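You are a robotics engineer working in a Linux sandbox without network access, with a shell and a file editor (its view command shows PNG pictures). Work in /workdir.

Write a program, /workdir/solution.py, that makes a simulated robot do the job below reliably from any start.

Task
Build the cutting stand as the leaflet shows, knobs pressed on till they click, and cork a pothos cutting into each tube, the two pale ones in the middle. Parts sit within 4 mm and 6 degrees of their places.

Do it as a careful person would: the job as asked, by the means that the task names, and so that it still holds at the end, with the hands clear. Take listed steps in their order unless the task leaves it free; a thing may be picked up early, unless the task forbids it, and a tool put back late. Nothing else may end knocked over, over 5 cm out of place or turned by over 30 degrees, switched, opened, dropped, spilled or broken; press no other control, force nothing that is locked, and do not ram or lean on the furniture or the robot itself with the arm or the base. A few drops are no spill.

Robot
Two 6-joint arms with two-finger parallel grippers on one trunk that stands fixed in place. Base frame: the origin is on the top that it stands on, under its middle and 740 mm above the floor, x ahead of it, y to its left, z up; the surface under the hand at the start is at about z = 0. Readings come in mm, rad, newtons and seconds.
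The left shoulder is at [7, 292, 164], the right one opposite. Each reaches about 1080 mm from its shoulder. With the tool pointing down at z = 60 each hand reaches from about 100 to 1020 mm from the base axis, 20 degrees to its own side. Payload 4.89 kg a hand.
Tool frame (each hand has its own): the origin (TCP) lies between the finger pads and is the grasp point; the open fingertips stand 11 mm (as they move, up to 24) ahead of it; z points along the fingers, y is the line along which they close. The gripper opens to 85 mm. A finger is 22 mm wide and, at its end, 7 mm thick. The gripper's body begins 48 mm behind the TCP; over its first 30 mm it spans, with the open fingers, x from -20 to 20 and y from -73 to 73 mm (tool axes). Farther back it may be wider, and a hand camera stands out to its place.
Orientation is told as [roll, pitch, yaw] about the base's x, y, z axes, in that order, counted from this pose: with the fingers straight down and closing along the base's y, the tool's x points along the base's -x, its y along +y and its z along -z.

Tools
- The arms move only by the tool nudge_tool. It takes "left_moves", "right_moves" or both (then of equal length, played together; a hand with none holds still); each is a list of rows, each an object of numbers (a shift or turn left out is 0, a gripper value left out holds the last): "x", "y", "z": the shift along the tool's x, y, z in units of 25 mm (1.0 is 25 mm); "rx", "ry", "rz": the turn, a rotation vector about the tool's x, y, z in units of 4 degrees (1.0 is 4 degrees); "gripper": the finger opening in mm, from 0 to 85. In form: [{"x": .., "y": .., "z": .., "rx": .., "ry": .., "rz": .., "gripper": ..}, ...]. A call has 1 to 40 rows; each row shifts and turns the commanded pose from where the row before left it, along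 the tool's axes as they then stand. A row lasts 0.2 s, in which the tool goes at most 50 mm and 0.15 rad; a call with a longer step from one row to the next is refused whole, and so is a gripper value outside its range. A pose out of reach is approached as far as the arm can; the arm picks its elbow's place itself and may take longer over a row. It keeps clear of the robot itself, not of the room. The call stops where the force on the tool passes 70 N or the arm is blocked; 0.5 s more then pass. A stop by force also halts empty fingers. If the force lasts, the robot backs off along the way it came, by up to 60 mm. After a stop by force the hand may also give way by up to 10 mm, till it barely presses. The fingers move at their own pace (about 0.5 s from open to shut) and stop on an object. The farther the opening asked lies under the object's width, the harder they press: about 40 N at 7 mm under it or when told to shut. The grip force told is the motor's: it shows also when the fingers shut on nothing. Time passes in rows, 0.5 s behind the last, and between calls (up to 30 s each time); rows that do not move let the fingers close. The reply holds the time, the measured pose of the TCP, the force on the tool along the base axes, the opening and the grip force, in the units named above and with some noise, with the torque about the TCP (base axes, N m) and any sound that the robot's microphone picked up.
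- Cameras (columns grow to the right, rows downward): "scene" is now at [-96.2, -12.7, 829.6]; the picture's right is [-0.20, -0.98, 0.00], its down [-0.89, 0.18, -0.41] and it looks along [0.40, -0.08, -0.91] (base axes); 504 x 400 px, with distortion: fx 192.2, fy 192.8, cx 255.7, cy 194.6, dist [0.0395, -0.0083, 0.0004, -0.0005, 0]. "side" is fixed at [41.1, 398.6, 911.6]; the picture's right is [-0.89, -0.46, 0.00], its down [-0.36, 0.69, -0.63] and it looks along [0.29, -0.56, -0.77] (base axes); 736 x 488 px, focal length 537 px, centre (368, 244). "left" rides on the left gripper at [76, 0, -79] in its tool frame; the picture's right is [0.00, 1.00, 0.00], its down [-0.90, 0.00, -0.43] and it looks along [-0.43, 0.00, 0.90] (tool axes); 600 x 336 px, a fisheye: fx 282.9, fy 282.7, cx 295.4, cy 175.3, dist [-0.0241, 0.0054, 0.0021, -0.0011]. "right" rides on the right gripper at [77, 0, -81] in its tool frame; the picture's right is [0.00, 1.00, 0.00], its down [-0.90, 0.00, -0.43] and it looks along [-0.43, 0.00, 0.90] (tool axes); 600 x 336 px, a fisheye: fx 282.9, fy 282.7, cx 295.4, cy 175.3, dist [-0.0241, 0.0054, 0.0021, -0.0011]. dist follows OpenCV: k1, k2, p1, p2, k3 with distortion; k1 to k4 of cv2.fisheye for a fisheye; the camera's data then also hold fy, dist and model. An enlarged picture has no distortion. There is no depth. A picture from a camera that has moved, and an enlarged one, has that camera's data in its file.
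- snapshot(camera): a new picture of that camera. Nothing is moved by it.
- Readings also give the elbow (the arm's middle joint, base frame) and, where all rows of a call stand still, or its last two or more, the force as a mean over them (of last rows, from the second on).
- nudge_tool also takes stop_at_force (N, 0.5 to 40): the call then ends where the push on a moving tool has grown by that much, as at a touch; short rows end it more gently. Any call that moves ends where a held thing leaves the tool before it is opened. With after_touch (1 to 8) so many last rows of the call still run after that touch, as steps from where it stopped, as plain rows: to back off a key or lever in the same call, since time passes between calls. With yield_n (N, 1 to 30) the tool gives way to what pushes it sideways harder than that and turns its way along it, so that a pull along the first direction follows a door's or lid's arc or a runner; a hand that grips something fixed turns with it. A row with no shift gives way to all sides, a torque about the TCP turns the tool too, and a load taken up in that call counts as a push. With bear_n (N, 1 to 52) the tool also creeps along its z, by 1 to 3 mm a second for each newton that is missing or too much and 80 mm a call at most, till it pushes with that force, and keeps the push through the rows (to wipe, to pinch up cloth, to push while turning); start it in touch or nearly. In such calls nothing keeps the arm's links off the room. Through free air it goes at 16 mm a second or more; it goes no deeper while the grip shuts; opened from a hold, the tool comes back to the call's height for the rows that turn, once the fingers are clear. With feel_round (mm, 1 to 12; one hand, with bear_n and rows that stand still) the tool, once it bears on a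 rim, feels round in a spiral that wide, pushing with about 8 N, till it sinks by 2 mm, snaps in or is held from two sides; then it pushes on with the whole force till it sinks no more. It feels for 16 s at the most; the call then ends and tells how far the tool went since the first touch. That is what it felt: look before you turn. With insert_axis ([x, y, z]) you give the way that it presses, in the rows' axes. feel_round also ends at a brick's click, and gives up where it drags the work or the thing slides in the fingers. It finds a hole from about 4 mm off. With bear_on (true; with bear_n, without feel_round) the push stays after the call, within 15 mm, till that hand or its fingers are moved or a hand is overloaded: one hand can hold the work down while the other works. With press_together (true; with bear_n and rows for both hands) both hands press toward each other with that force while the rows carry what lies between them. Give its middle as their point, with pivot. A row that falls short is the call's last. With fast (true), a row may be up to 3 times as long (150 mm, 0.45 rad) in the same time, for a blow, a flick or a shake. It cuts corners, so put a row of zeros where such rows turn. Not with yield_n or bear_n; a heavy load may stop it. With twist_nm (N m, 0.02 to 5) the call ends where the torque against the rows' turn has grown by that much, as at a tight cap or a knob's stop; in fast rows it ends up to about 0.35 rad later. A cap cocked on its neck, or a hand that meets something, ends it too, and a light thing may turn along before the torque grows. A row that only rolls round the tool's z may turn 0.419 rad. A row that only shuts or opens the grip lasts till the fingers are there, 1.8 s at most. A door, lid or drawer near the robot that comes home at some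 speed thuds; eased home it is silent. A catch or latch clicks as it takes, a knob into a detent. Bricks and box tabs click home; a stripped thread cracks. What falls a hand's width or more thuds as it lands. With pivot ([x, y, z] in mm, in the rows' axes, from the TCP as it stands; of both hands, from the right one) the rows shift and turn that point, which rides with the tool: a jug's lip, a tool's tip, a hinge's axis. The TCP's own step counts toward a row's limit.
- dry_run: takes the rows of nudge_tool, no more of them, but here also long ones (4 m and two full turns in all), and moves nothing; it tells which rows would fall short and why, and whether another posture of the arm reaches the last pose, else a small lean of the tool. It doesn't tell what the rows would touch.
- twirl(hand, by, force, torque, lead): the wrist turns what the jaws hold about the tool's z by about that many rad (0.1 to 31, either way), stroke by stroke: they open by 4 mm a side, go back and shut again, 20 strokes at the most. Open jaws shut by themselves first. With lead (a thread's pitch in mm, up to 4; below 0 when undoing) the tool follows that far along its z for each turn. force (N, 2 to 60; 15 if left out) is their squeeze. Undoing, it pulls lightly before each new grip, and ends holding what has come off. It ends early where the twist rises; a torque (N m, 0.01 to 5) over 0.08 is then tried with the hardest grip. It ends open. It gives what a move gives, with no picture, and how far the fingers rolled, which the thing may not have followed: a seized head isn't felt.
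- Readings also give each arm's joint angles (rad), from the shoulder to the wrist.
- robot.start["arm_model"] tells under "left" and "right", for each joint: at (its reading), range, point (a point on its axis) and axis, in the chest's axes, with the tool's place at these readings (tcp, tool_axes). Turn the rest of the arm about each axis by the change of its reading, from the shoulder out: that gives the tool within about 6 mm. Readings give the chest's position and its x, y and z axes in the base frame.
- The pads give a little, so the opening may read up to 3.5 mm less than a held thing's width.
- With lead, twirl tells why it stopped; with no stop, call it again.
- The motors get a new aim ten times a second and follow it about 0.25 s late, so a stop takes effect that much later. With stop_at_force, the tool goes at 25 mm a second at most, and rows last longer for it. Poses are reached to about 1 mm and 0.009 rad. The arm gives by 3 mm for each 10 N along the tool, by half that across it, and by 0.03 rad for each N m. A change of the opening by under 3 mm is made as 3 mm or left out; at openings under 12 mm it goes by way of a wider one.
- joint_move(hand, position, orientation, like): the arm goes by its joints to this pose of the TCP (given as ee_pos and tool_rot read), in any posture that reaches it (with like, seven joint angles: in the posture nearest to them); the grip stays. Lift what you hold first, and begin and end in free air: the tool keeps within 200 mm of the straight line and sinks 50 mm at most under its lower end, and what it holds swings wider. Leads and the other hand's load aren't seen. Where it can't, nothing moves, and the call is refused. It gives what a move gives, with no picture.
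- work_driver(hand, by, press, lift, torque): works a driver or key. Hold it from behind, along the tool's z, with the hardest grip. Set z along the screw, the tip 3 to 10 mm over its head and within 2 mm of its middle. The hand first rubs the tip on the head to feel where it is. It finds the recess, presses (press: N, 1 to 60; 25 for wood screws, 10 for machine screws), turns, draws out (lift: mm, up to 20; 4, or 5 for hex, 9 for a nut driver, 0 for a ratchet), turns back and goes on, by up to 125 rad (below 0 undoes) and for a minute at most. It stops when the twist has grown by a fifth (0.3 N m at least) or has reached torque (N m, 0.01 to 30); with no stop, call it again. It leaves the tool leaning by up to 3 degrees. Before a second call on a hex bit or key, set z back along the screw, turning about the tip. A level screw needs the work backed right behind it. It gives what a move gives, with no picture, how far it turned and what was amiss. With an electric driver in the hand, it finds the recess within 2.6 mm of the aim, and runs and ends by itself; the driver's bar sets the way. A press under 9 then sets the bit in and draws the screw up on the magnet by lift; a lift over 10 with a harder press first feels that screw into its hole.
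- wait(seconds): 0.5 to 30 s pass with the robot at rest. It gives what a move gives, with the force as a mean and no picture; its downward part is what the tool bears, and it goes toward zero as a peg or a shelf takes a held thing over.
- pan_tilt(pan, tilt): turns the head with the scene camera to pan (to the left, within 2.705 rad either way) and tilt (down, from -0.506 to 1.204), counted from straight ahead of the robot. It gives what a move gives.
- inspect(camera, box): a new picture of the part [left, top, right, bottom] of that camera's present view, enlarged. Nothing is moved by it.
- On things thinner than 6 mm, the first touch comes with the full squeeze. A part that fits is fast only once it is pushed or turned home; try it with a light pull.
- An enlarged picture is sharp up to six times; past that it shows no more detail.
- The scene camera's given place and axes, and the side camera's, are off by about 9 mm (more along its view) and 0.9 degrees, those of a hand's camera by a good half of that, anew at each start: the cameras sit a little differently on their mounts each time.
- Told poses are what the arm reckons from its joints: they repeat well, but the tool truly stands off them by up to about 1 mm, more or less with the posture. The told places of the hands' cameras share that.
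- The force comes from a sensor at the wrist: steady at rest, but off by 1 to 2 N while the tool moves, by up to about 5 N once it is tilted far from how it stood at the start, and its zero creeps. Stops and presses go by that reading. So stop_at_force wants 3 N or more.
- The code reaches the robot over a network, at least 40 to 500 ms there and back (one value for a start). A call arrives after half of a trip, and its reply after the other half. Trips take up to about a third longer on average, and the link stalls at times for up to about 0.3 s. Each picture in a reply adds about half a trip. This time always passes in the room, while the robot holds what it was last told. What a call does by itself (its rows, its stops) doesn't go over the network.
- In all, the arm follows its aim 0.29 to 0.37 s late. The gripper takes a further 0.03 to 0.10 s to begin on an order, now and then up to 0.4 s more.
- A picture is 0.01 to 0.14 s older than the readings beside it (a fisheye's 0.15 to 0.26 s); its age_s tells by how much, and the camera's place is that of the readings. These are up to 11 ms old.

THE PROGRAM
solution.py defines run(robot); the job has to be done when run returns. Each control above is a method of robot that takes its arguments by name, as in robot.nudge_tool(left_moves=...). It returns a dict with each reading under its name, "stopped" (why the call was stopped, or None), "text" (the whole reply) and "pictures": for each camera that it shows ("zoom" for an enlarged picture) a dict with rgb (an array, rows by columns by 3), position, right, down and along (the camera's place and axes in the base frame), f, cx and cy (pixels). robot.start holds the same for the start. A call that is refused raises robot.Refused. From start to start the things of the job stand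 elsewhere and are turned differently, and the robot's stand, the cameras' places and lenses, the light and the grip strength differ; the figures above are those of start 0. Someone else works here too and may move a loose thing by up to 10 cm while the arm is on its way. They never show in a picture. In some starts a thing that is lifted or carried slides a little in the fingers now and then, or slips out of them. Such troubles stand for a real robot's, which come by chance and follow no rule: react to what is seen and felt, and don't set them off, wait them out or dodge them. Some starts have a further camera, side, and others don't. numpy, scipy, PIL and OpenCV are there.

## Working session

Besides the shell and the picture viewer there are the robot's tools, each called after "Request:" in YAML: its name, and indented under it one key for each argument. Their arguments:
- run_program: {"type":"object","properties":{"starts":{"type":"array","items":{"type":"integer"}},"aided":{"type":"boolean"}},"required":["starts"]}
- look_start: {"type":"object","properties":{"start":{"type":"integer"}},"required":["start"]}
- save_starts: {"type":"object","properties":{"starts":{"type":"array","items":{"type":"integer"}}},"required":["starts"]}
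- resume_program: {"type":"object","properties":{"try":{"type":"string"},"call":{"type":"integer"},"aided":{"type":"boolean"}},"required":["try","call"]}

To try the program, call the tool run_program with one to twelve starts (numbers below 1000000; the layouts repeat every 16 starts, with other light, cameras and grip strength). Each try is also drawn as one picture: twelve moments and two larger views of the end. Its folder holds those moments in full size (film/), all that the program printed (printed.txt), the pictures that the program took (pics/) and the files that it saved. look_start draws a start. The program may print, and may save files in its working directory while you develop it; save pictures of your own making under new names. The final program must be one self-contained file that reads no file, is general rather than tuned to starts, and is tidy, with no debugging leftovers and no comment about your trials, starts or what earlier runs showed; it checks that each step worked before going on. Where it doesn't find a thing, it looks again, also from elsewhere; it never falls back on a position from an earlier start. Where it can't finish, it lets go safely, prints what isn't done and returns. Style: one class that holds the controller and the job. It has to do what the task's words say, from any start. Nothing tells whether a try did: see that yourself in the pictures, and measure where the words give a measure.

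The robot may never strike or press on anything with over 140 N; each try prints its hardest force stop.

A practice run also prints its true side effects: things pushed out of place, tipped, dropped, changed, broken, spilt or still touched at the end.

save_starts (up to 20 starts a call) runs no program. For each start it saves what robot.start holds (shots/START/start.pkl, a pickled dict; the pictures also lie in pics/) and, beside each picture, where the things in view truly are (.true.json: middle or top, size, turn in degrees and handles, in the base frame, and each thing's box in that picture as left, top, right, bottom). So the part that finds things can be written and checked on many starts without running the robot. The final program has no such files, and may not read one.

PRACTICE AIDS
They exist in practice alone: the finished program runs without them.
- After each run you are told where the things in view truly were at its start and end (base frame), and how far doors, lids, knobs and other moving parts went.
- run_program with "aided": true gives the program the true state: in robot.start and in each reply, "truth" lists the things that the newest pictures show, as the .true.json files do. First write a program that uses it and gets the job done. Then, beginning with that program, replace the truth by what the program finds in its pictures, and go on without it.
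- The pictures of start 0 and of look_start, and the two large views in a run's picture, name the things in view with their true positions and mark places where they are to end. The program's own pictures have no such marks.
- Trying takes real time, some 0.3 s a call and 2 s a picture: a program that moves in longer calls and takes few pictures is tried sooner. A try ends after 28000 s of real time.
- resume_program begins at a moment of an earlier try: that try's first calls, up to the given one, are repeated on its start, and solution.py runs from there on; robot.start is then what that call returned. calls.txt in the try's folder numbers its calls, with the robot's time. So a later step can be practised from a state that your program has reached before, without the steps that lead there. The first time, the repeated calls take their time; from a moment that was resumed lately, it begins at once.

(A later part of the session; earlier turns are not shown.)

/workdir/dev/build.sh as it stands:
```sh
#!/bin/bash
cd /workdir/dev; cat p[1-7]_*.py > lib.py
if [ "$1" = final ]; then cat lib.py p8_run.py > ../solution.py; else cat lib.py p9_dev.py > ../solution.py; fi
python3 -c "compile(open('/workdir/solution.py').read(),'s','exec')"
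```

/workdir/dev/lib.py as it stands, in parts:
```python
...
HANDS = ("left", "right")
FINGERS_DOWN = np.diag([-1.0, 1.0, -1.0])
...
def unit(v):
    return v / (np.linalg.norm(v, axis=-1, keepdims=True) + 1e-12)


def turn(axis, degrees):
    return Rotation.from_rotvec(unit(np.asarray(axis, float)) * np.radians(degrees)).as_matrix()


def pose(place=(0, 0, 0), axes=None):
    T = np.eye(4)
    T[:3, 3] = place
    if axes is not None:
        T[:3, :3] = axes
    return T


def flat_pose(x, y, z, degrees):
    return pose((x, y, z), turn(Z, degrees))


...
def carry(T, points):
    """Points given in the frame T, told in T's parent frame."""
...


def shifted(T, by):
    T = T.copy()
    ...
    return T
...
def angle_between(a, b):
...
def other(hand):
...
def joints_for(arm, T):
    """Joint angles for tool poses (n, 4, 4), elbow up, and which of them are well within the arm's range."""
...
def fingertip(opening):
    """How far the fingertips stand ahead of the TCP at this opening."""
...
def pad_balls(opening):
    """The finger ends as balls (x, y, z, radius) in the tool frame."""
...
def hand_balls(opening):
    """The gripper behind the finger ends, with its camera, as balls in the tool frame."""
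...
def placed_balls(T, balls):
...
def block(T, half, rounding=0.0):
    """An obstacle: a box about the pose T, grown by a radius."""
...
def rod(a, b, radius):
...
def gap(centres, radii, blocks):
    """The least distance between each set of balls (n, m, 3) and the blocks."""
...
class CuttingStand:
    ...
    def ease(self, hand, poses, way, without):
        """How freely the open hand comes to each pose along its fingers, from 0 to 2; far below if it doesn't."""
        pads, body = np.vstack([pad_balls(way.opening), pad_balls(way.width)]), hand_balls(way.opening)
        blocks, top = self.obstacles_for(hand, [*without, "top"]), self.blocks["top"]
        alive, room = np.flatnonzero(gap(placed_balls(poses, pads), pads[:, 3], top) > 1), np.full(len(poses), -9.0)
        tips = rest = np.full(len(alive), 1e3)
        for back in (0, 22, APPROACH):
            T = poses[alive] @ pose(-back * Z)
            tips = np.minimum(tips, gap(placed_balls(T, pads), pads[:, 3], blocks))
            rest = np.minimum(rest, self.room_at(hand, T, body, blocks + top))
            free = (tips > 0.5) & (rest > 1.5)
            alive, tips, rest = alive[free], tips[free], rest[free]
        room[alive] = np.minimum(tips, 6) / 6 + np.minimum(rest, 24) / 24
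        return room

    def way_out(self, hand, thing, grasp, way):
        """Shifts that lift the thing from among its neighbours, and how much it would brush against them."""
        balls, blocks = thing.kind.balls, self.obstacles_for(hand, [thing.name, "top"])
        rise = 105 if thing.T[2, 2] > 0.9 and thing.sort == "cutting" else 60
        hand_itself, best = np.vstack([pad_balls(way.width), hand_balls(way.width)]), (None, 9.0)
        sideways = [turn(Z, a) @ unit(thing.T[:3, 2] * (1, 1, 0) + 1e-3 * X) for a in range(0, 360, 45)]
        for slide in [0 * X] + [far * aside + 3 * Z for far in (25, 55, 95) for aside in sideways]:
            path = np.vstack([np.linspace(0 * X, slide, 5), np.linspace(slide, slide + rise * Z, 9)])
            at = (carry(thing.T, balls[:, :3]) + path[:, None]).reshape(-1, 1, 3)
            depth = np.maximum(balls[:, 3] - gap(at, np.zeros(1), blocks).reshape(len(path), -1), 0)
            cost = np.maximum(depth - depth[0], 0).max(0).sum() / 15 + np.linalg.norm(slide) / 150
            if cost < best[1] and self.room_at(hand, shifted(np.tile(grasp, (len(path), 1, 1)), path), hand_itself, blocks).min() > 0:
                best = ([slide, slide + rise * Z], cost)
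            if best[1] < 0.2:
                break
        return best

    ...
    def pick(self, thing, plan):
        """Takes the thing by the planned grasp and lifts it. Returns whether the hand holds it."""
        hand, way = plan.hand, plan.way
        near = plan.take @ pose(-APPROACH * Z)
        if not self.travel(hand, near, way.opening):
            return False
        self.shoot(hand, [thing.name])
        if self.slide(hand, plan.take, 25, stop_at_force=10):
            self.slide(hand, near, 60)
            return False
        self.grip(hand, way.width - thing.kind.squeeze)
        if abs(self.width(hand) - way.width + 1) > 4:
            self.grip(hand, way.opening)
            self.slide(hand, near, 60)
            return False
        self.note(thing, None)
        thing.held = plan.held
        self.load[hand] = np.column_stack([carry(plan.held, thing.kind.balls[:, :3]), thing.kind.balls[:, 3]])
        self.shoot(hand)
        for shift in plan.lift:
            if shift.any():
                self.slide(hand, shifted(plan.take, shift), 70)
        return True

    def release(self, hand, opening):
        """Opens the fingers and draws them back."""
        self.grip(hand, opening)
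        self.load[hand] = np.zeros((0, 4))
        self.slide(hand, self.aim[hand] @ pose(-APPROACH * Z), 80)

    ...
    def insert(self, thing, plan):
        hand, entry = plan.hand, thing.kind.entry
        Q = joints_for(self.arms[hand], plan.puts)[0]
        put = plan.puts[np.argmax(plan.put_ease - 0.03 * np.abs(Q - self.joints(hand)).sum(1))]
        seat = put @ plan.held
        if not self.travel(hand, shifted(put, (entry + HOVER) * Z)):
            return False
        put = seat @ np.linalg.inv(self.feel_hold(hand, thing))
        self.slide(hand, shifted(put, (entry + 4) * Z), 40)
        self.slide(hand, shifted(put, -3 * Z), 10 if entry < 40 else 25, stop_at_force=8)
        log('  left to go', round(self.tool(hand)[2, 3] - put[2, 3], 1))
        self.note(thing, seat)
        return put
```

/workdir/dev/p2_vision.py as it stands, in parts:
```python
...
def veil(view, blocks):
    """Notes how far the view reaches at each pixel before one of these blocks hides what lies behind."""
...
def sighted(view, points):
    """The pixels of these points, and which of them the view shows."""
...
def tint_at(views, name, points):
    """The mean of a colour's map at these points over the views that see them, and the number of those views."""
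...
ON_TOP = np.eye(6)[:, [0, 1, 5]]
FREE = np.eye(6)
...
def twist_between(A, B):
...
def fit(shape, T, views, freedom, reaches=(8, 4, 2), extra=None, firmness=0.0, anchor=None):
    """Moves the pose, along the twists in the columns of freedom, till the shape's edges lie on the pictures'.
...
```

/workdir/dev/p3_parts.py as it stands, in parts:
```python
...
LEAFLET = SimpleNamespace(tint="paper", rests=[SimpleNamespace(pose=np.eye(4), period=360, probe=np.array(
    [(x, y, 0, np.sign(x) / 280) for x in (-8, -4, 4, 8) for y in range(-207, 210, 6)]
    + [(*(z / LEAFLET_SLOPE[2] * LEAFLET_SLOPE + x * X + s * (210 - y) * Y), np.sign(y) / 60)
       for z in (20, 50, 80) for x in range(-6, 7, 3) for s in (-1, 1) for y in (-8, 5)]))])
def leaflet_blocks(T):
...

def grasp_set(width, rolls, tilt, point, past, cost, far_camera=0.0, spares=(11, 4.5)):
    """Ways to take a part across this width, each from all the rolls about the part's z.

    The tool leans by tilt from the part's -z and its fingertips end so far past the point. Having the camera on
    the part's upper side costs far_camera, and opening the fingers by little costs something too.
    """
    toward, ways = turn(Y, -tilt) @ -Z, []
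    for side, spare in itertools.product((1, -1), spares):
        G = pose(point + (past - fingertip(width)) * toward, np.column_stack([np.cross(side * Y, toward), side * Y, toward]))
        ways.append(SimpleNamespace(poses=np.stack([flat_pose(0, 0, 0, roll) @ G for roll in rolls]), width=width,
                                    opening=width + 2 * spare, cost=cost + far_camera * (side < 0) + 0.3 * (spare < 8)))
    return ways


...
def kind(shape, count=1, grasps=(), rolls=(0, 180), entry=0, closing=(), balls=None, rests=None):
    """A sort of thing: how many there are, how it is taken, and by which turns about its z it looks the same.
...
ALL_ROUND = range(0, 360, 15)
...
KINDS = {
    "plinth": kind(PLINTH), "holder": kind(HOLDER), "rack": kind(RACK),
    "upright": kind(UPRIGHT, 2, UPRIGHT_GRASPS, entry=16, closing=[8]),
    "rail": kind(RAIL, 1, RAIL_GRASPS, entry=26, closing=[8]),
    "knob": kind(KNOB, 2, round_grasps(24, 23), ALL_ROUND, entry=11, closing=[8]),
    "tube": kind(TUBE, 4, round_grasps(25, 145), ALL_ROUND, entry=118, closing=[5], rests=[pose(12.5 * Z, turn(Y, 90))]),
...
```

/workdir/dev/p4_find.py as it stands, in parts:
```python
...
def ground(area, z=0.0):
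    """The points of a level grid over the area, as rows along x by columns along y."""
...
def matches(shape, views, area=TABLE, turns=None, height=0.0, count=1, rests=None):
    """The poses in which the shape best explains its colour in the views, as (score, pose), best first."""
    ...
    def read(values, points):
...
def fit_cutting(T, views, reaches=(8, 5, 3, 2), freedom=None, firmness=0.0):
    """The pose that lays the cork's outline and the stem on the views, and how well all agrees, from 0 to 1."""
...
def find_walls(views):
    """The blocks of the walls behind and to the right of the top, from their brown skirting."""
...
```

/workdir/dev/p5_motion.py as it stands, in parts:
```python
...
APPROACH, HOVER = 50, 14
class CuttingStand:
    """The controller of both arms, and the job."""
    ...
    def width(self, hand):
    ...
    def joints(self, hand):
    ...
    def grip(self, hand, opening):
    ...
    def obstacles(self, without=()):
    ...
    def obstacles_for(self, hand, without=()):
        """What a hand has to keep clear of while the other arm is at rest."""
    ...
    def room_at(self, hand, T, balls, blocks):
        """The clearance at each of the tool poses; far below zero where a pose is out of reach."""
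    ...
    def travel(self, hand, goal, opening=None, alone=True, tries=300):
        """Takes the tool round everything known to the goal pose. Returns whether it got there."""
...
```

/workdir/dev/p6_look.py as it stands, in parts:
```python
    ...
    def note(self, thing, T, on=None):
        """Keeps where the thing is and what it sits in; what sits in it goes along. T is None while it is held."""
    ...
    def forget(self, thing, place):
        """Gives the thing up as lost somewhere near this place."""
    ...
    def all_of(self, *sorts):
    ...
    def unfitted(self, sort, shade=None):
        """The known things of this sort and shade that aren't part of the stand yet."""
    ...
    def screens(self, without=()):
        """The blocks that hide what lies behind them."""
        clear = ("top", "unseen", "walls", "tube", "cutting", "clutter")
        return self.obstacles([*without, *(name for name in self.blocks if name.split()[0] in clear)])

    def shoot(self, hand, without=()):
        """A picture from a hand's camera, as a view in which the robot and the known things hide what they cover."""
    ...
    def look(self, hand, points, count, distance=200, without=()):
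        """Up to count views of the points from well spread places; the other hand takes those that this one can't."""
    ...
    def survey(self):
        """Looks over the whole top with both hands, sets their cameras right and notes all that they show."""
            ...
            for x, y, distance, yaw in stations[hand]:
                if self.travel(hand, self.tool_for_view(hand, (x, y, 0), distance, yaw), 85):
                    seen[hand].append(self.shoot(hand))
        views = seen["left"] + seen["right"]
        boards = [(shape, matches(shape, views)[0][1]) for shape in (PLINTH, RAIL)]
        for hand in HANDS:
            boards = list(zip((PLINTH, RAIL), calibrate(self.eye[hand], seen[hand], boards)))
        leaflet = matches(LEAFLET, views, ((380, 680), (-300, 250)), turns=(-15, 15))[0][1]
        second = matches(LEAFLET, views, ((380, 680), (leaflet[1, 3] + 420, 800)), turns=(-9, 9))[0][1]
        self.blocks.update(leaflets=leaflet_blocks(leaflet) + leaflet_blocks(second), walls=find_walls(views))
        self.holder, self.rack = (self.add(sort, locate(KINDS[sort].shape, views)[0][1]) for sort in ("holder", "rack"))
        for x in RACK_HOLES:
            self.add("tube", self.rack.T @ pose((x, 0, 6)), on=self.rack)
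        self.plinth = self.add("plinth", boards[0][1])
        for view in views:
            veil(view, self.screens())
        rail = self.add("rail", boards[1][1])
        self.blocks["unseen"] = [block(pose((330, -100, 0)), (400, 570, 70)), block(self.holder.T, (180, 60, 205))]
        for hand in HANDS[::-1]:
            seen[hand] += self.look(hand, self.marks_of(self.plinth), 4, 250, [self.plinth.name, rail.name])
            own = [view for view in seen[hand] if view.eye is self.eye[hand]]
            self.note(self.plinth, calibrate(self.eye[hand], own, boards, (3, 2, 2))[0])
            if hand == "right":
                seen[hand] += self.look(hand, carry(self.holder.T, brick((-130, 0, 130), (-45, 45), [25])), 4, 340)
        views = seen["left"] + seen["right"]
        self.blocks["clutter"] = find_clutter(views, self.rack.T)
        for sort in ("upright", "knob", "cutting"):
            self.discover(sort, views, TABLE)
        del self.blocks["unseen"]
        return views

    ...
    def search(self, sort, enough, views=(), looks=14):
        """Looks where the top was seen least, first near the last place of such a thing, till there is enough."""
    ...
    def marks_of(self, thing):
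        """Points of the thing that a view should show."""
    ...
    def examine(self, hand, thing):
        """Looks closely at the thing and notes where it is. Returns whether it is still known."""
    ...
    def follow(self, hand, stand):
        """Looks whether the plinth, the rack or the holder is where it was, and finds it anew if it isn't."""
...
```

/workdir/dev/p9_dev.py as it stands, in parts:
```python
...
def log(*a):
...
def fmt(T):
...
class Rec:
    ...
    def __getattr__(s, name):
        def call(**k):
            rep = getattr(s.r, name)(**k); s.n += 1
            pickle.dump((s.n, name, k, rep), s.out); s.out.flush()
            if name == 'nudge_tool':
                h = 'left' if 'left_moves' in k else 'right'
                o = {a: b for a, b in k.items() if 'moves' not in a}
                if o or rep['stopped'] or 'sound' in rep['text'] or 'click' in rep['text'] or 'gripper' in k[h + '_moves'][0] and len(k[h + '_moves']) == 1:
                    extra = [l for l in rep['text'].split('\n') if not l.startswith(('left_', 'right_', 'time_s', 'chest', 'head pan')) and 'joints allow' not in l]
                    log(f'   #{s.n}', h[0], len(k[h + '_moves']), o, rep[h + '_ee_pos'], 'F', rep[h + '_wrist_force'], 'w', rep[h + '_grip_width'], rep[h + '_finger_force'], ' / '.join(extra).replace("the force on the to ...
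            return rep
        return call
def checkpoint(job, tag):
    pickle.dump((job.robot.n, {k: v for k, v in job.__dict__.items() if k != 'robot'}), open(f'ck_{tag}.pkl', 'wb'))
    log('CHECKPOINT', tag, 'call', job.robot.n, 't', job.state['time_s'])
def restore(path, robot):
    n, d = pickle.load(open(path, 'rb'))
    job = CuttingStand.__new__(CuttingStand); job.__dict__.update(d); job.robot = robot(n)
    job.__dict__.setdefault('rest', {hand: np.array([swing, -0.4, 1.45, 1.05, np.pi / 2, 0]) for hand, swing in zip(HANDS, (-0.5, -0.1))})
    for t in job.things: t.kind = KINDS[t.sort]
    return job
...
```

View /workdir/v/m.png

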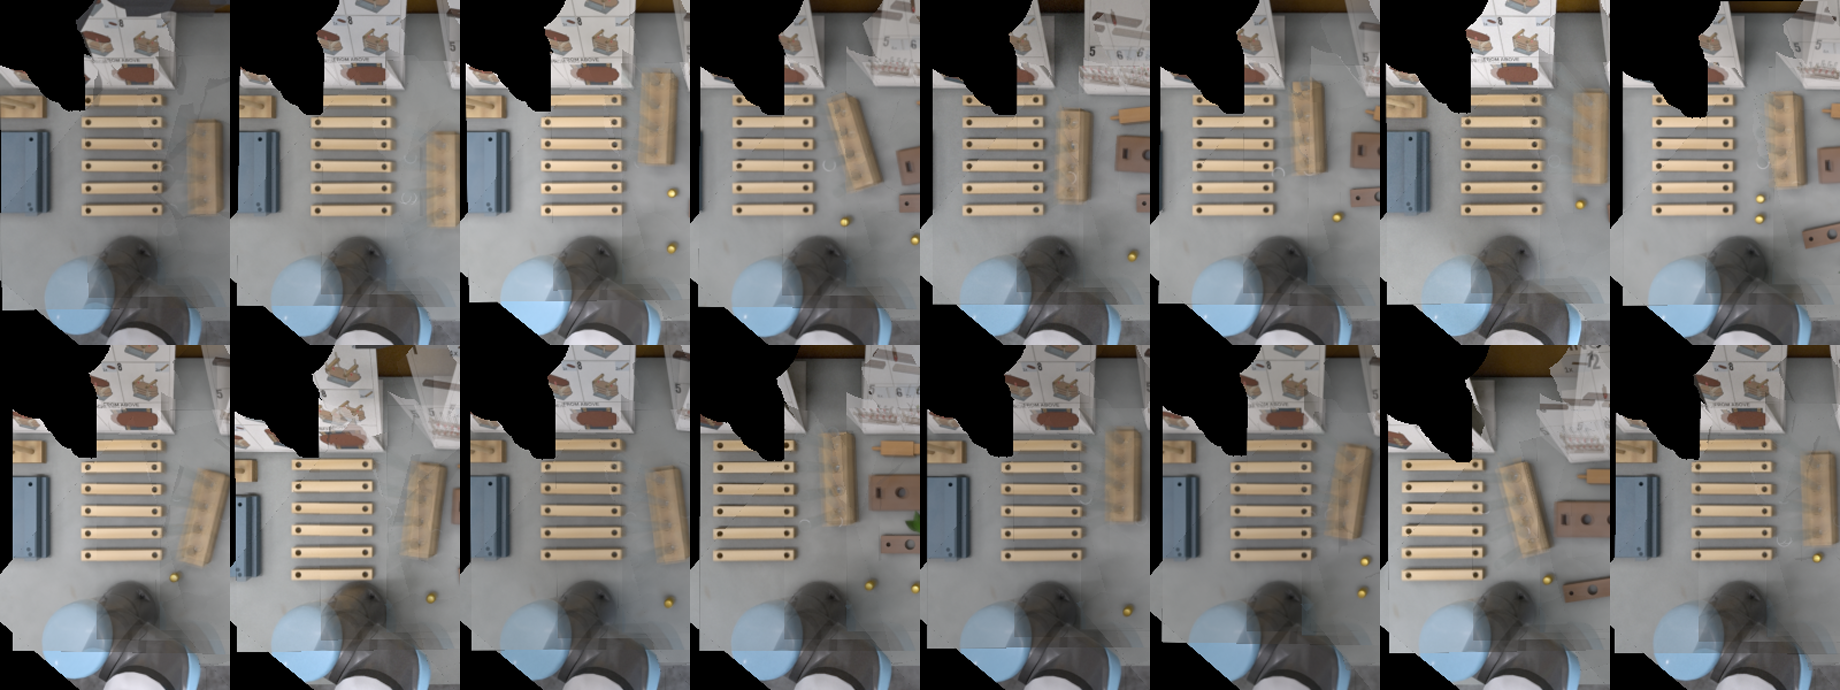

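```bash
cd /workdir/dev
python3 - <<'EOF'
s=open('p6_look.py').read()
s=s.replace('''        second = matches(LEAFLET, views, ((380, 680), (leaflet[1, 3] + 420, 800)), turns=(-9, 9))[0][1]
        self.blocks.update(leaflets=leaflet_blocks(leaflet) + leaflet_blocks(second), walls=find_walls(views))
''','''        self.blocks.update(leaflet=leaflet_blocks(leaflet), walls=find_walls(views))
        score, second = matches(LEAFLET, views, ((380, 680), (leaflet[1, 3] + 420, 800)), turns=(-9, 9))[0]
        if score > 0.2:
            self.blocks["other kit"] = other_kit_blocks(second)
''')
s=s.replace('''        self.blocks["clutter"] = find_clutter(views, self.rack.T)
''','').replace('"tube", "cutting", "clutter")','"tube", "cutting")')
open('p6_look.py','w').write(s)
s=open('p3_parts.py').read()
s=s.replace('''def grasp_set(''','''def other_kit_blocks(T):
    """A second leaflet, and the parts of its kit, which lie before it and to its left."""
    return leaflet_blocks(T) + [block(T @ pose((-175, 150, 0)), (160, 330, 22)), block(T @ pose((-150, 300, 0)), (150, 200, 130))]


def grasp_set(''')
open('p3_parts.py','w').write(s)
EOF
cat > p7_job.py <<'EOF'

    # ------------------------------------------------------------ planning

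    def ease(self, hand, poses, way, without):
        """How freely the open hand comes to each pose along its fingers, from 0 to 2; far below if it doesn't."""
        pads, body = np.vstack([pad_balls(way.opening), pad_balls(way.width)]), hand_balls(way.opening)
        blocks, top = self.obstacles_for(hand, [*without, "top"]), self.blocks["top"]
        alive, room = np.flatnonzero(gap(placed_balls(poses, pads), pads[:, 3], top) > 1), np.full(len(poses), -9.0)
        tips = rest = np.full(len(alive), 1e3)
        for back in (0, 22, APPROACH):
            T = poses[alive] @ pose(-back * Z)
            tips = np.minimum(tips, gap(placed_balls(T, pads), pads[:, 3], blocks))
            rest = np.minimum(rest, self.room_at(hand, T, body, blocks + top))
            free = (tips > 0.5) & (rest > 1.5)
            alive, tips, rest = alive[free], tips[free], rest[free]
        room[alive] = np.minimum(tips, 6) / 6 + np.minimum(rest, 24) / 24
        return room

    def put_ease(self, hand, thing, puts, way, height):
        """As ease, for tool poses that the thing is let down to from this height."""
        room = self.ease(hand, puts, way, [thing.name])
        free = np.flatnonzero(room > -5)
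        over = self.room_at(hand, shifted(puts[free], height * Z), hand_balls(way.width), self.obstacles_for(hand, [thing.name]))
        room[free[over < 3]] = -9
        return room

    def way_out(self, hand, thing, grasp, way):
        """Shifts that lift the thing from among its neighbours, and how much it would brush against them."""
        blocks = self.obstacles_for(hand, [thing.name, "top"])
        hand_itself = np.vstack([pad_balls(way.width), hand_balls(way.width)])
        balls, slides, rise, best = thing.kind.balls, [0 * X], 60, (None, 9.0)
        if thing.on:
            rise, balls = 60 if thing.on is self.rack else thing.kind.entry + 18, balls[:0]
        else:
            sideways = [turn(Z, a) @ unit(thing.T[:3, 2] * (1, 1, 0) + 1e-3 * X) for a in range(0, 360, 45)]
            slides += [far * aside + 3 * Z for far in (25, 55, 95) for aside in sideways]
        for slide in slides:
            path = np.vstack([np.linspace(0 * X, slide, 5), np.linspace(slide, slide + rise * Z, 9)])
            at = (carry(thing.T, balls[:, :3]) + path[:, None]).reshape(-1, 1, 3)
            depth = np.maximum(balls[:, 3] - gap(at, np.zeros(1), blocks).reshape(len(path), -1), 0)
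            cost = np.maximum(depth - depth[0], 0).max(0).sum() / 15 + np.linalg.norm(slide) / 150
            if cost < best[1] and self.room_at(hand, shifted(np.tile(grasp, (len(path), 1, 1)), path), hand_itself, blocks).min() > 0:
                best = ([slide, slide + rise * Z], cost)
            if best[1] < 0.2:
                break
        return best

    def plan(self, thing, seat=None, hands=HANDS):
        """The best grasp by which a hand takes the thing and, if a seat is given, sets it there; None if there is none."""
        options = []
        for hand, way in itertools.product(hands, thing.kind.grasps):
            takes = thing.T @ way.poses
            scores = self.ease(hand, takes, way, [thing.name]) - way.cost - 0.3 * (1 + takes[:, 2, 2])
            if thing.sort == "cutting":
                balls = np.vstack([pad_balls(way.opening), hand_balls(way.opening)])
                scores += np.minimum(gap(placed_balls(takes, balls), balls[:, 3], self.blocks[thing.name][-1:]), 0) / 15
            for side, failed in thing.failed:
                scores -= (side == hand) * np.exp(-np.linalg.norm((takes - failed)[:, :3] * (4, 4, 4, 0.05), axis=(1, 2)))
            take, score = takes[scores.argmax()], scores.max()
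            held = np.linalg.inv(take) @ thing.T
            if seat is not None and score > -4:
                puts = seat @ thing.kind.rolls @ np.linalg.inv(held)
                score += self.put_ease(hand, thing, puts, way, thing.kind.entry + HOVER).max()
            options.append(SimpleNamespace(hand=hand, way=way, score=score, take=take, held=held))
        options = sorted((option for option in options if option.score > -4), key=lambda option: -option.score)[:6]
        for option in options:
            option.lift, brushing = self.way_out(option.hand, thing, option.take, option.way)
            option.score -= brushing
        return max((option for option in options if option.lift), key=lambda option: option.score, default=None)

    def free_places(self, thing, near):
        """Poses in which the thing could rest clear of all else, the best first, and how good they are."""
        spots = ground(((120, 620), (-470, 330)))[::10, ::10].reshape(-1, 3)
        places = np.stack([flat_pose(*spot, yaw) @ rest for rest in thing.kind.rests[:1]
                           for spot in spots for yaw in range(0, 360, 45)])
        blocks = self.obstacles([thing.name, "top"]) + [block(self.plinth.T, (200, 60, 100))]
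        blocks += [rod(arm.base * (1, 1, 0), arm.base, 170) for arm in self.arms.values()]
        balls = thing.kind.balls[::len(thing.kind.balls) // 12 + 1]
        room = gap(placed_balls(places, balls), balls[:, 3], blocks)
        room = np.minimum(room, 70) + 0.5 * np.minimum(gap(places[:, None, :3, 3], np.zeros(1), blocks), 100) - 1e3 * (room < 8)
        merit = room / 40 - np.linalg.norm(places[:, :3, 3] - near, axis=1) / 600
        order = np.argsort(-merit)[:min(60, np.sum(merit > -5))]
        return places[order], merit[order]

    # ------------------------------------------------------------ taking and setting down

    def holds(self, hand):
        return self.state[hand + "_finger_force"] > 1.0

    def in_place(self, thing, view):
        """Whether a last view from just before the grasp still shows the thing where it was."""
        if thing.sort == "cutting":
            body = carry(thing.T, np.outer(np.arange(-80, 15, 3), Z))
            colour = np.maximum(*(tint_at([view], name, body)[0] for name in ("cork", "stem")))
            share = np.mean(colour[sighted(view, body)[1]].tolist() + [1])
        else:
            subject = thing.on if thing.sort == "tube" else thing
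            share = abs(fit(subject.kind.shape, subject.T, [view], ON_TOP, (3, 2), firmness=30.0)[1]) if subject else 1
        log('  in place', round(share, 2))
        return share > 0.15

    def pick(self, thing, plan):
        """Takes the thing by the planned grasp and lifts it. Returns whether the hand holds it."""
        hand, way, near = plan.hand, plan.way, plan.take @ pose(-APPROACH * Z)
        log('  pick', thing.name, hand, 'w', way.width, way.opening, 'tilt', round(angle_between(plan.held[:3, 2], -Z)), fmt(plan.take), 'score', round(plan.score, 2), np.round(plan.lift[0]))
        thing.failed.append((hand, plan.take))
        if not self.travel(hand, near, way.opening):
            log('  no way to the grasp')
            return False
        if not self.in_place(thing, self.shoot(hand, [thing.name, *([thing.on.name] if thing.on else [])])):
            return False
        taken = not self.slide(hand, plan.take, 25, stop_at_force=5 if thing.sort == "cutting" else 10)
        for under in thing.kind.closing * taken:
            if not self.holds(hand):
                self.grip(hand, way.width - under)
        if not (taken and self.holds(hand) and (thing.sort == "cutting" or abs(self.width(hand) - way.width + 1) < 4)):
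            log('  grasp failed')
            self.release(hand, way.opening)
            if thing.sort == "tube" and taken and len(thing.failed) > 1:
                self.forget(thing, thing.T[:3, 3])
            return False
        self.note(thing, None)
        thing.held, thing.failed = plan.held, []
        self.load[hand] = np.column_stack([carry(plan.held, thing.kind.balls[:, :3]), thing.kind.balls[:, 3]])
        thing.first_view = self.shoot(hand)
        for shift in plan.lift:
            if shift.any() and self.holds(hand):
                self.slide(hand, shifted(plan.take, shift), 70)
        return self.still_held(hand, thing)

    def still_held(self, hand, thing):
        """Whether the thing is still in the fingers; if not, it is given up as lost below them."""
        if not self.holds(hand):
            self.forget(thing, self.tool(hand)[:3, 3] * (1, 1, 0))
            self.load[hand] = np.zeros((0, 4))
        return len(self.load[hand]) > 0

    def bring(self, hand, thing, goal):
        """Carries the held thing till the tool is at the goal. Returns whether it got there, still holding it."""
        arrived = self.travel(hand, goal)
        return self.still_held(hand, thing) and arrived

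    def release(self, hand, opening):
        """Opens the fingers and draws them back."""
        self.grip(hand, opening)
        self.load[hand] = np.zeros((0, 4))
        self.slide(hand, self.aim[hand] @ pose(-APPROACH * Z), 80)

    def feel_hold(self, hand, thing, view):
        """Notes how the view shows the thing to sit in the fingers."""
        tool = self.tool(hand)
        log('  HOLD', thing.name, self.robot.n, np.round(thing.held[:3].ravel(), 4).tolist())

    def set_down(self, hand, thing, way):
        """Lays the held thing on a free part of the top. Returns whether it lies there."""
        places, merit = self.free_places(thing, self.tool(hand)[:3, 3])
        puts = (places[:, None] @ thing.kind.rolls @ np.linalg.inv(thing.held)).reshape(-1, 4, 4)
        merit = np.repeat(merit, len(thing.kind.rolls)) + puts[:, 2, 2] * -2
        puts, merit = puts[np.argsort(-merit)[:400]], -np.sort(-merit)[:400]
        room = self.put_ease(hand, thing, puts, way, 45)
        merit += room - 0.05 * np.abs(joints_for(self.arms[hand], puts)[0] - self.joints(hand)).sum(1)
        for best in np.argsort(-merit)[:min(5, np.sum(room > -5))]:
            if self.bring(hand, thing, shifted(puts[best], 45 * Z)):
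                self.slide(hand, puts[best], 25, stop_at_force=4)
                self.note(thing, puts[best] @ thing.held)
                self.release(hand, way.opening)
                log('  set down', thing.name, fmt(thing.T))
                return True
            if not len(self.load[hand]):
                break
        return False

    # ------------------------------------------------------------ fitting

    def track_stand(self, hand, view):
        """Corrects the stand's place by the view. Returns whether the view agrees with it."""
        guide = next((rail for rail in self.all_of("rail") if rail.on is self.plinth), self.plinth)
        veil(view, self.screens([guide.name]) + [block(self.tool(hand) @ pose(b[:3]), 0 * X, 1.5 * b[3]) for b in self.load[hand]])
        T, share = fit(guide.kind.shape, guide.T, [view], ON_TOP, (4, 2, 2), firmness=100.0)
        log('  track', guide.name, round(share, 2), np.round(twist_between(guide.T, T)[[0, 1, 5]] * (1, 1, 57.3), 2))
        if share > 0.5:
            self.note(self.plinth, T @ np.linalg.inv(guide.T) @ self.plinth.T)
        return not 0 <= share < 0.3

    def insert(self, hand, thing, way, seat):
        """Sets the held thing into its seat on the plinth and lets go. Returns whether it went home."""
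        entry = thing.kind.entry
        for attempt in range(3):
            places = seat @ thing.kind.rolls
            puts = self.plinth.T @ places @ np.linalg.inv(thing.held)
            room = self.put_ease(hand, thing, puts, way, entry + HOVER)
            best = np.argmax(room - 0.03 * np.abs(joints_for(self.arms[hand], puts)[0] - self.joints(hand)).sum(1))
            if room[best] < -5 or not self.bring(hand, thing, shifted(puts[best], (entry + HOVER) * Z)):
                return False
            view = self.shoot(hand)
            self.feel_hold(hand, thing, view)
            if not self.track_stand(hand, view) and attempt == 0:
                self.follow(other(hand), self.plinth)
                continue
            put = self.plinth.T @ places[best] @ np.linalg.inv(thing.held)
            self.slide(hand, shifted(put, (entry + 4) * Z), 40, stop_at_force=8)
            self.slide(hand, shifted(put, -2.5 * Z), 10 if entry < 40 else 25, stop_at_force=4 if thing.sort == "cutting" else 8)
            left = self.tool(hand)[2, 3] - put[2, 3]
            log('  left to go', round(left, 1))
            if not self.still_held(hand, thing):
                return False
            if left < (7 if thing.sort == "knob" else 3):
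                self.shoot(hand)
                self.note(thing, self.plinth.T @ places[best], self.plinth)
                self.release(hand, way.opening)
                return True
            self.shoot(hand)
            self.slide(hand, shifted(put, (entry + HOVER) * Z), 40)
        return False

    def press(self, hand, point, force):
        """Presses down on the point with the fingertips. Returns how much higher it was met; None if out of reach."""
        opening, tips = 13, pose((0, 0, -fingertip(13)))
        poses = np.stack([pose(point, turn(Z, yaw) @ FINGERS_DOWN) @ tips for yaw in ALL_ROUND])
        room = self.room_at(hand, shifted(poses, 3 * Z), hand_balls(opening), self.obstacles_for(hand))
        best = np.argmax(np.minimum(room, 20) - np.abs(joints_for(self.arms[hand], poses)[0] - self.joints(hand)).sum(1))
        if room[best] < 3 or not self.travel(hand, shifted(poses[best], 30 * Z), opening):
            return None
        self.slide(hand, shifted(poses[best], -6 * Z), 25, stop_at_force=4)
        met = self.tool(hand)[2, 3] - poses[best][2, 3]
        log('  touch', round(met, 1))
        if force and -4 < met < 12:
            self.slide(hand, shifted(poses[best], -22 * Z), 10, stop_at_force=force)
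            self.slide(hand, shifted(poses[best], 6 * Z), 25)
            self.slide(hand, shifted(poses[best], -6 * Z), 15, stop_at_force=4)
            met = self.tool(hand)[2, 3] - poses[best][2, 3]
            log('  pressed', round(met, 1))
        self.slide(hand, shifted(poses[best], 40 * Z), 80)
        return met

    def seated(self, hand, thing):
        """Whether the thing sits in its seat: a knob is pressed and felt, a tube is felt, the rest are looked at."""
        if thing.sort in ("knob", "tube"):
            top = carry(thing.T, thing.kind.shape.solids[0][-1] * Z)
            met = self.press(hand, top, 40 if thing.sort == "knob" else 0)
            return met is None or abs(met) < 2.5
        views = self.look(hand, self.marks_of(thing), 2, 300 if thing.sort == "rail" else 190, [thing.name])
        if thing.sort == "cutting":
            T, share = fit_cutting(thing.T, views, (5, 3, 2), firmness=5.0)
        else:
            T, share = fit(thing.kind.shape, thing.T, views, FREE, (5, 3, 2), firmness=5.0)
        log('  seated', thing.name, round(share, 2), np.round(twist_between(thing.T, T) * (1, 1, 1, 57, 57, 57), 1))
        return True

    # ------------------------------------------------------------ the job

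    def best_plan(self, things, seat=None):
        """Chooses among the things, looks closely at the chosen one and plans its grasp. Gives both."""
        plans = [(thing, self.plan(thing, seat)) for thing in things]
        thing, plan = max(plans, key=lambda pair: pair[1].score if pair[1] else -9 - len(pair[0].failed))
        hand = plan.hand if plan else HANDS[int(thing.T[1, 3] < 0)]
        if not self.examine(hand, thing):
            return None, None
        return thing, self.plan(thing, seat, [hand]) or self.plan(thing, seat, [other(hand)])

    def move_aside(self, things):
        """Lays one of the things on a free part of the top."""
        thing, plan = self.best_plan(things)
        log('ASIDE', thing and thing.name, bool(plan))
        if plan and self.pick(thing, plan):
            self.set_down(plan.hand, thing, plan.way)
        elif thing and not plan:
            thing.failed.append(("left", np.eye(4)))

    def cuttings_on(self, things):
        """The loose cuttings that lie on these things or touch them."""
        blocks, balls = [b for thing in things for b in self.blocks[thing.name]], KINDS["cutting"].balls
        return [cutting for cutting in self.unfitted("cutting") if not cutting.on and len(cutting.failed) < 3 and gap(
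            carry(cutting.T, balls[:, :3]) - np.outer((0, 20, 40), Z)[:, None], balls[:, 3], blocks).min() < 5]

    def install(self, sort, seat, shade):
        """Does one step of the leaflet. Returns whether it is done."""
        for _ in range(8):
            if any(len(load) for load in self.load.values()):
                break
            if not self.search(sort, lambda: self.unfitted(sort, shade)):
                break
            things = self.unfitted(sort, shade)
            if sort == "tube":
                things = things[:1]
            thing, plan = self.best_plan(things, self.plinth.T @ seat)
            if thing and not plan:
                self.move_aside([thing])
            elif thing and self.pick(thing, plan):
                if self.insert(plan.hand, thing, plan.way, seat):
                    if self.seated(plan.hand, thing):
                        return True
                    self.forget(thing, thing.T[:3, 3])
                elif len(self.load[plan.hand]):
                    self.set_down(plan.hand, thing, plan.way)
        return False

    def take_stock(self):
        views = self.survey()
        for thing in self.all_of("knob", "cutting"):
            if not thing.sure and not thing.on:
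                self.examine(HANDS[int(thing.T[1, 3] < 0)], thing)
        for sort in ("cutting", "upright", "knob"):
            self.search(sort, lambda: len(self.all_of(sort)) == KINDS[sort].count, views, 8)
        return views

    def clear_parts(self):
        for _ in range(10):
            lying = self.cuttings_on(self.all_of("plinth", "rail", "upright", "knob"))
            if lying:
                self.move_aside(lying)
EOF
python3 - <<'EOF'
s=open('/workdir/dev/p9_dev.py').read()
s=s.replace('''def checkpoint(job, tag):
''','''def save_views(views, tag):
    pickle.dump([SimpleNamespace(**{**v.__dict__, 'rgb': v.rgb.astype('f2'), 'maps': {}}) for v in views], open(f'views_{tag}.pkl', 'wb'))
def load_views(path):
    V = pickle.load(open(path, 'rb'))
    for v in V: v.rgb = v.rgb.astype('f4')
    return V
def listing(job):
    for t in job.things:
        if t.sort != 'tube': log('  *', t.name, t.shade or '', fmt(t.T), t.on.name if t.on else '')
def checkpoint(job, tag):
    for t in job.things: t.first_view = None
    job.numbers = itertools.count(next(job.numbers))
''')
s=s.replace("{k: v for k, v in job.__dict__.items() if k != 'robot'}","{k: (next(v) if k == 'numbers' else v) for k, v in job.__dict__.items() if k != 'robot'}")
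s=s.replace('''    job.__dict__.setdefault('rest', {hand: np.array([swing, -0.4, 1.45, 1.05, np.pi / 2, 0]) for hand, swing in zip(HANDS, (-0.5, -0.1))})
''','''    job.numbers = itertools.count(job.numbers)
''').replace("    job.numbers = itertools.count(next(job.numbers))\n","")
open('/workdir/dev/p9_dev.py','w').write(s)
EOF
cat > script.py <<'EOF'
job=CuttingStand(Rec(robot,0))
views=job.take_stock(); save_views(views,'survey'); listing(job); checkpoint(job,'stock')
EOF
./build.sh
```

```text
(no output)
```

Request:
run_program:
  starts: [4]
  aided: true

```text
start 4: the program ran to its end; ended at 193 s after 73 calls; force stops 2, the hardest at 87 N; side effects: board stack leaflet was pushed out of place; bs batten5 was pushed out of place; cs tube0 is still touched; cuttings leaflet is still touched; picture: runs/017_start4/film.png
truly, at the start (base frame, mm): stand plinth middle [346.0, 52.0, 14.0], turned -94.0 degrees; wooden upright middle [457.0, 191.0, 9.0], turned 96.0 degrees; wooden upright middle [471.0, -41.0, 9.0], turned -92.0 degrees; tube rail middle [229.0, 9.0, 8.0], turned -89.0 degrees; glass tube middle [266.0, 348.0, 79.0], turned 88.0 degrees; glass tube middle [322.0, 347.0, 79.0], turned 88.0 degrees; glass tube middle [378.0, 345.0, 79.0], turned 88.0 degrees; glass tube middle [434.0, 343.0, 79.0], turned 88.0 degrees; dark pothos cutting middle [153.0, -123.0, 14.0], turned -133.0 degrees; pale pothos cutting middle [114.0, 23.0, 33.0], turned 48.0 degrees; pale pothos cutting middle [626.0, -215.0, 12.0], turned -6.0 degrees; dark pothos cutting middle [357.0, -277.0, 21.0], turned -151.0 degrees; brass knob middle [91.0, 25.0, 12.0], turned 49.0 degrees; brass knob middle [88.0, 195.0, 12.0], turned 147.0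 degrees; cutting holder middle [353.0, -242.0, 51.0], turned -90.0 degrees; tube holder middle [350.0, 346.0, 21.0], turned -92.0 degrees
truly, at the end (base frame, mm): stand plinth middle [345.0, 52.0, 14.0], turned -93.0 degrees; wooden upright middle [424.0, 205.0, 9.0], turned 167.0 degrees; wooden upright middle [464.0, -40.0, 9.0], turned -85.0 degrees; tube rail middle [229.0, 9.0, 8.0], turned -89.0 degrees; glass tube middle [204.0, 347.0, 79.0], turned 100.0 degrees; glass tube middle [257.0, 354.0, 79.0], turned 99.0 degrees; glass tube middle [313.0, 362.0, 79.0], turned 99.0 degrees; glass tube middle [369.0, 370.0, 79.0], turned 100.0 degrees; dark pothos cutting middle [153.0, -123.0, 14.0], turned -133.0 degrees; pale pothos cutting middle [114.0, 23.0, 33.0], turned 48.0 degrees; pale pothos cutting middle [626.0, -215.0, 12.0], turned -6.0 degrees; dark pothos cutting middle [357.0, -277.0, 21.0], turned -151.0 degrees; brass knob middle [91.0, 25.0, 12.0], turned 49.0 degrees; brass knob middle [88.0, 195.0, 12.0], turned 147.0 degrees; cutting stand leaflet middle [559.0, 292.0, 133.0], turned -64.0 degrees; spacer batten middle [476.0, 588.0, 10.0], turned 170.0 degrees
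```

```bash
cd /workdir; cut -c1-330 runs/017_start4/log.txt; cat runs/017_start4/calls.txt | head -40 | cut -c1-120
```

```text
  discover upright [(0.92, '(462.6 143.7 9.0|z -0.10 1.00 0.00|yaw 95.5)'), (0.9, '(474.1 5.3 9.0|z -0.04 -1.00 0.00|yaw -92.5)')]
  discover knob [(0.9, '(88.2 195.1 0.0|z 0.00 0.00 1.00|yaw -0.2)'), (0.34, '(81.6 28.2 12.0|z 0.95 -0.30 0.00|yaw -17.5)')]
  discover cutting [(0.95, '(621.3 -214.8 12.9|z 0.11 0.99 0.12|yaw -6.3)'), (0.93, '(156.6 -127.8 13.6|z -0.64 0.76 0.07|yaw 40.2)'), (0.9, '(111.4 18.9 36.6|z -0.82 0.51 -0.25|yaw 57.6)'), (0.81, '(358.9 -281.6 20.9|z -0.45 0.88 0.13|yaw 27.8)')]
  search knob [559.  48.  18.]
  discover knob []
  search knob [575. 161.  18.]
  discover knob []
  search knob [583. -39.  18.]
  discover knob []
  search knob [594. 281.  18.]
  discover knob []
  search knob [-29. 336.  18.]
  discover knob []
  search knob [570. 106.  18.]
  discover knob []
  search knob [704. 100.  18.]
  discover knob []
  search knob [580. 481.  18.]
   #71 r 21 {} [569.8, 245.6, 219.3] F [-1.7, 0.3, 5.8] w 85.4 0.9 stops so far: 1, the hardest at 82 N / stopped in row 21 (right hand): the force on the tool passed its limit at 82 N (the readings are from after the stop); the commanded pose is now the measured one
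   #73 r 9 {} [561.7, 362.0, 214.5] F [3.5, 0.6, 8.3] w 86.2 2.1 stops so far: 2, the hardest at 87 N / stopped in row 3 (right hand): the force on the tool passed its limit at 87 N (the readings are from after the stop); the commanded pose is now the measured one
  discover knob []
  * holder 0  (353.6 -242.6 0.0|z 0.00 0.00 1.00|yaw -0.3) 
  * rack 1  (352.1 346.3 0.0|z 0.00 0.00 1.00|yaw 178.0) 
  * plinth 6  (346.6 51.5 0.0|z 0.00 0.00 1.00|yaw 86.4) 
  * rail 7  (229.4 8.0 0.0|z 0.00 0.00 1.00|yaw 90.7) 
  * upright 8  (462.6 143.7 9.0|z -0.10 1.00 0.00|yaw 95.5) 
  * upright 9  (474.1 5.3 9.0|z -0.04 -1.00 0.00|yaw -92.5) 
  * knob 10  (88.2 195.1 0.0|z 0.00 0.00 1.00|yaw -0.2) 
  * cutting 11 pale (621.3 -214.8 12.9|z 0.11 0.99 0.12|yaw -96.5) 
  * cutting 12 dark (156.6 -127.8 13.6|z -0.64 0.76 0.07|yaw -49.7) 
  * cutting 13 pale (111.4 18.9 36.6|z -0.82 0.51 -0.25|yaw 148.4) 
  * cutting 14 dark (358.9 -281.6 20.9|z -0.45 0.88 0.13|yaw -62.8) 
CHECKPOINT stock call 73 t 192.7
real 159
1 3.1 s nudge_tool
2 5.7 s nudge_tool
3 5.8 s inspect
4 8.1 s nudge_tool
5 8.2 s inspect
6 10.9 s nudge_tool
7 11.0 s inspect
8 15.6 s nudge_tool
9 15.6 s inspect
10 21.6 s nudge_tool
11 21.6 s inspect
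12 26.2 s nudge_tool
13 28.4 s nudge_tool
14 28.5 s inspect
15 31.0 s nudge_tool
16 31.1 s inspect
17 33.8 s nudge_tool
18 33.9 s inspect
19 36.4 s nudge_tool
20 36.5 s inspect
21 39.9 s nudge_tool
22 39.9 s inspect
23 45.7 s nudge_tool
24 45.7 s inspect
25 53.8 s nudge_tool
26 53.9 s inspect
27 56.4 s nudge_tool
28 56.5 s inspect
29 60.5 s nudge_tool
30 60.5 s inspect
31 65.1 s nudge_tool
32 65.2 s inspect
33 68.4 s nudge_tool
34 68.5 s inspect
35 72.6 s nudge_tool
36 72.7 s inspect
37 76.1 s nudge_tool
38 76.2 s inspect
39 79.6 s nudge_tool
40 79.7 s inspect
```

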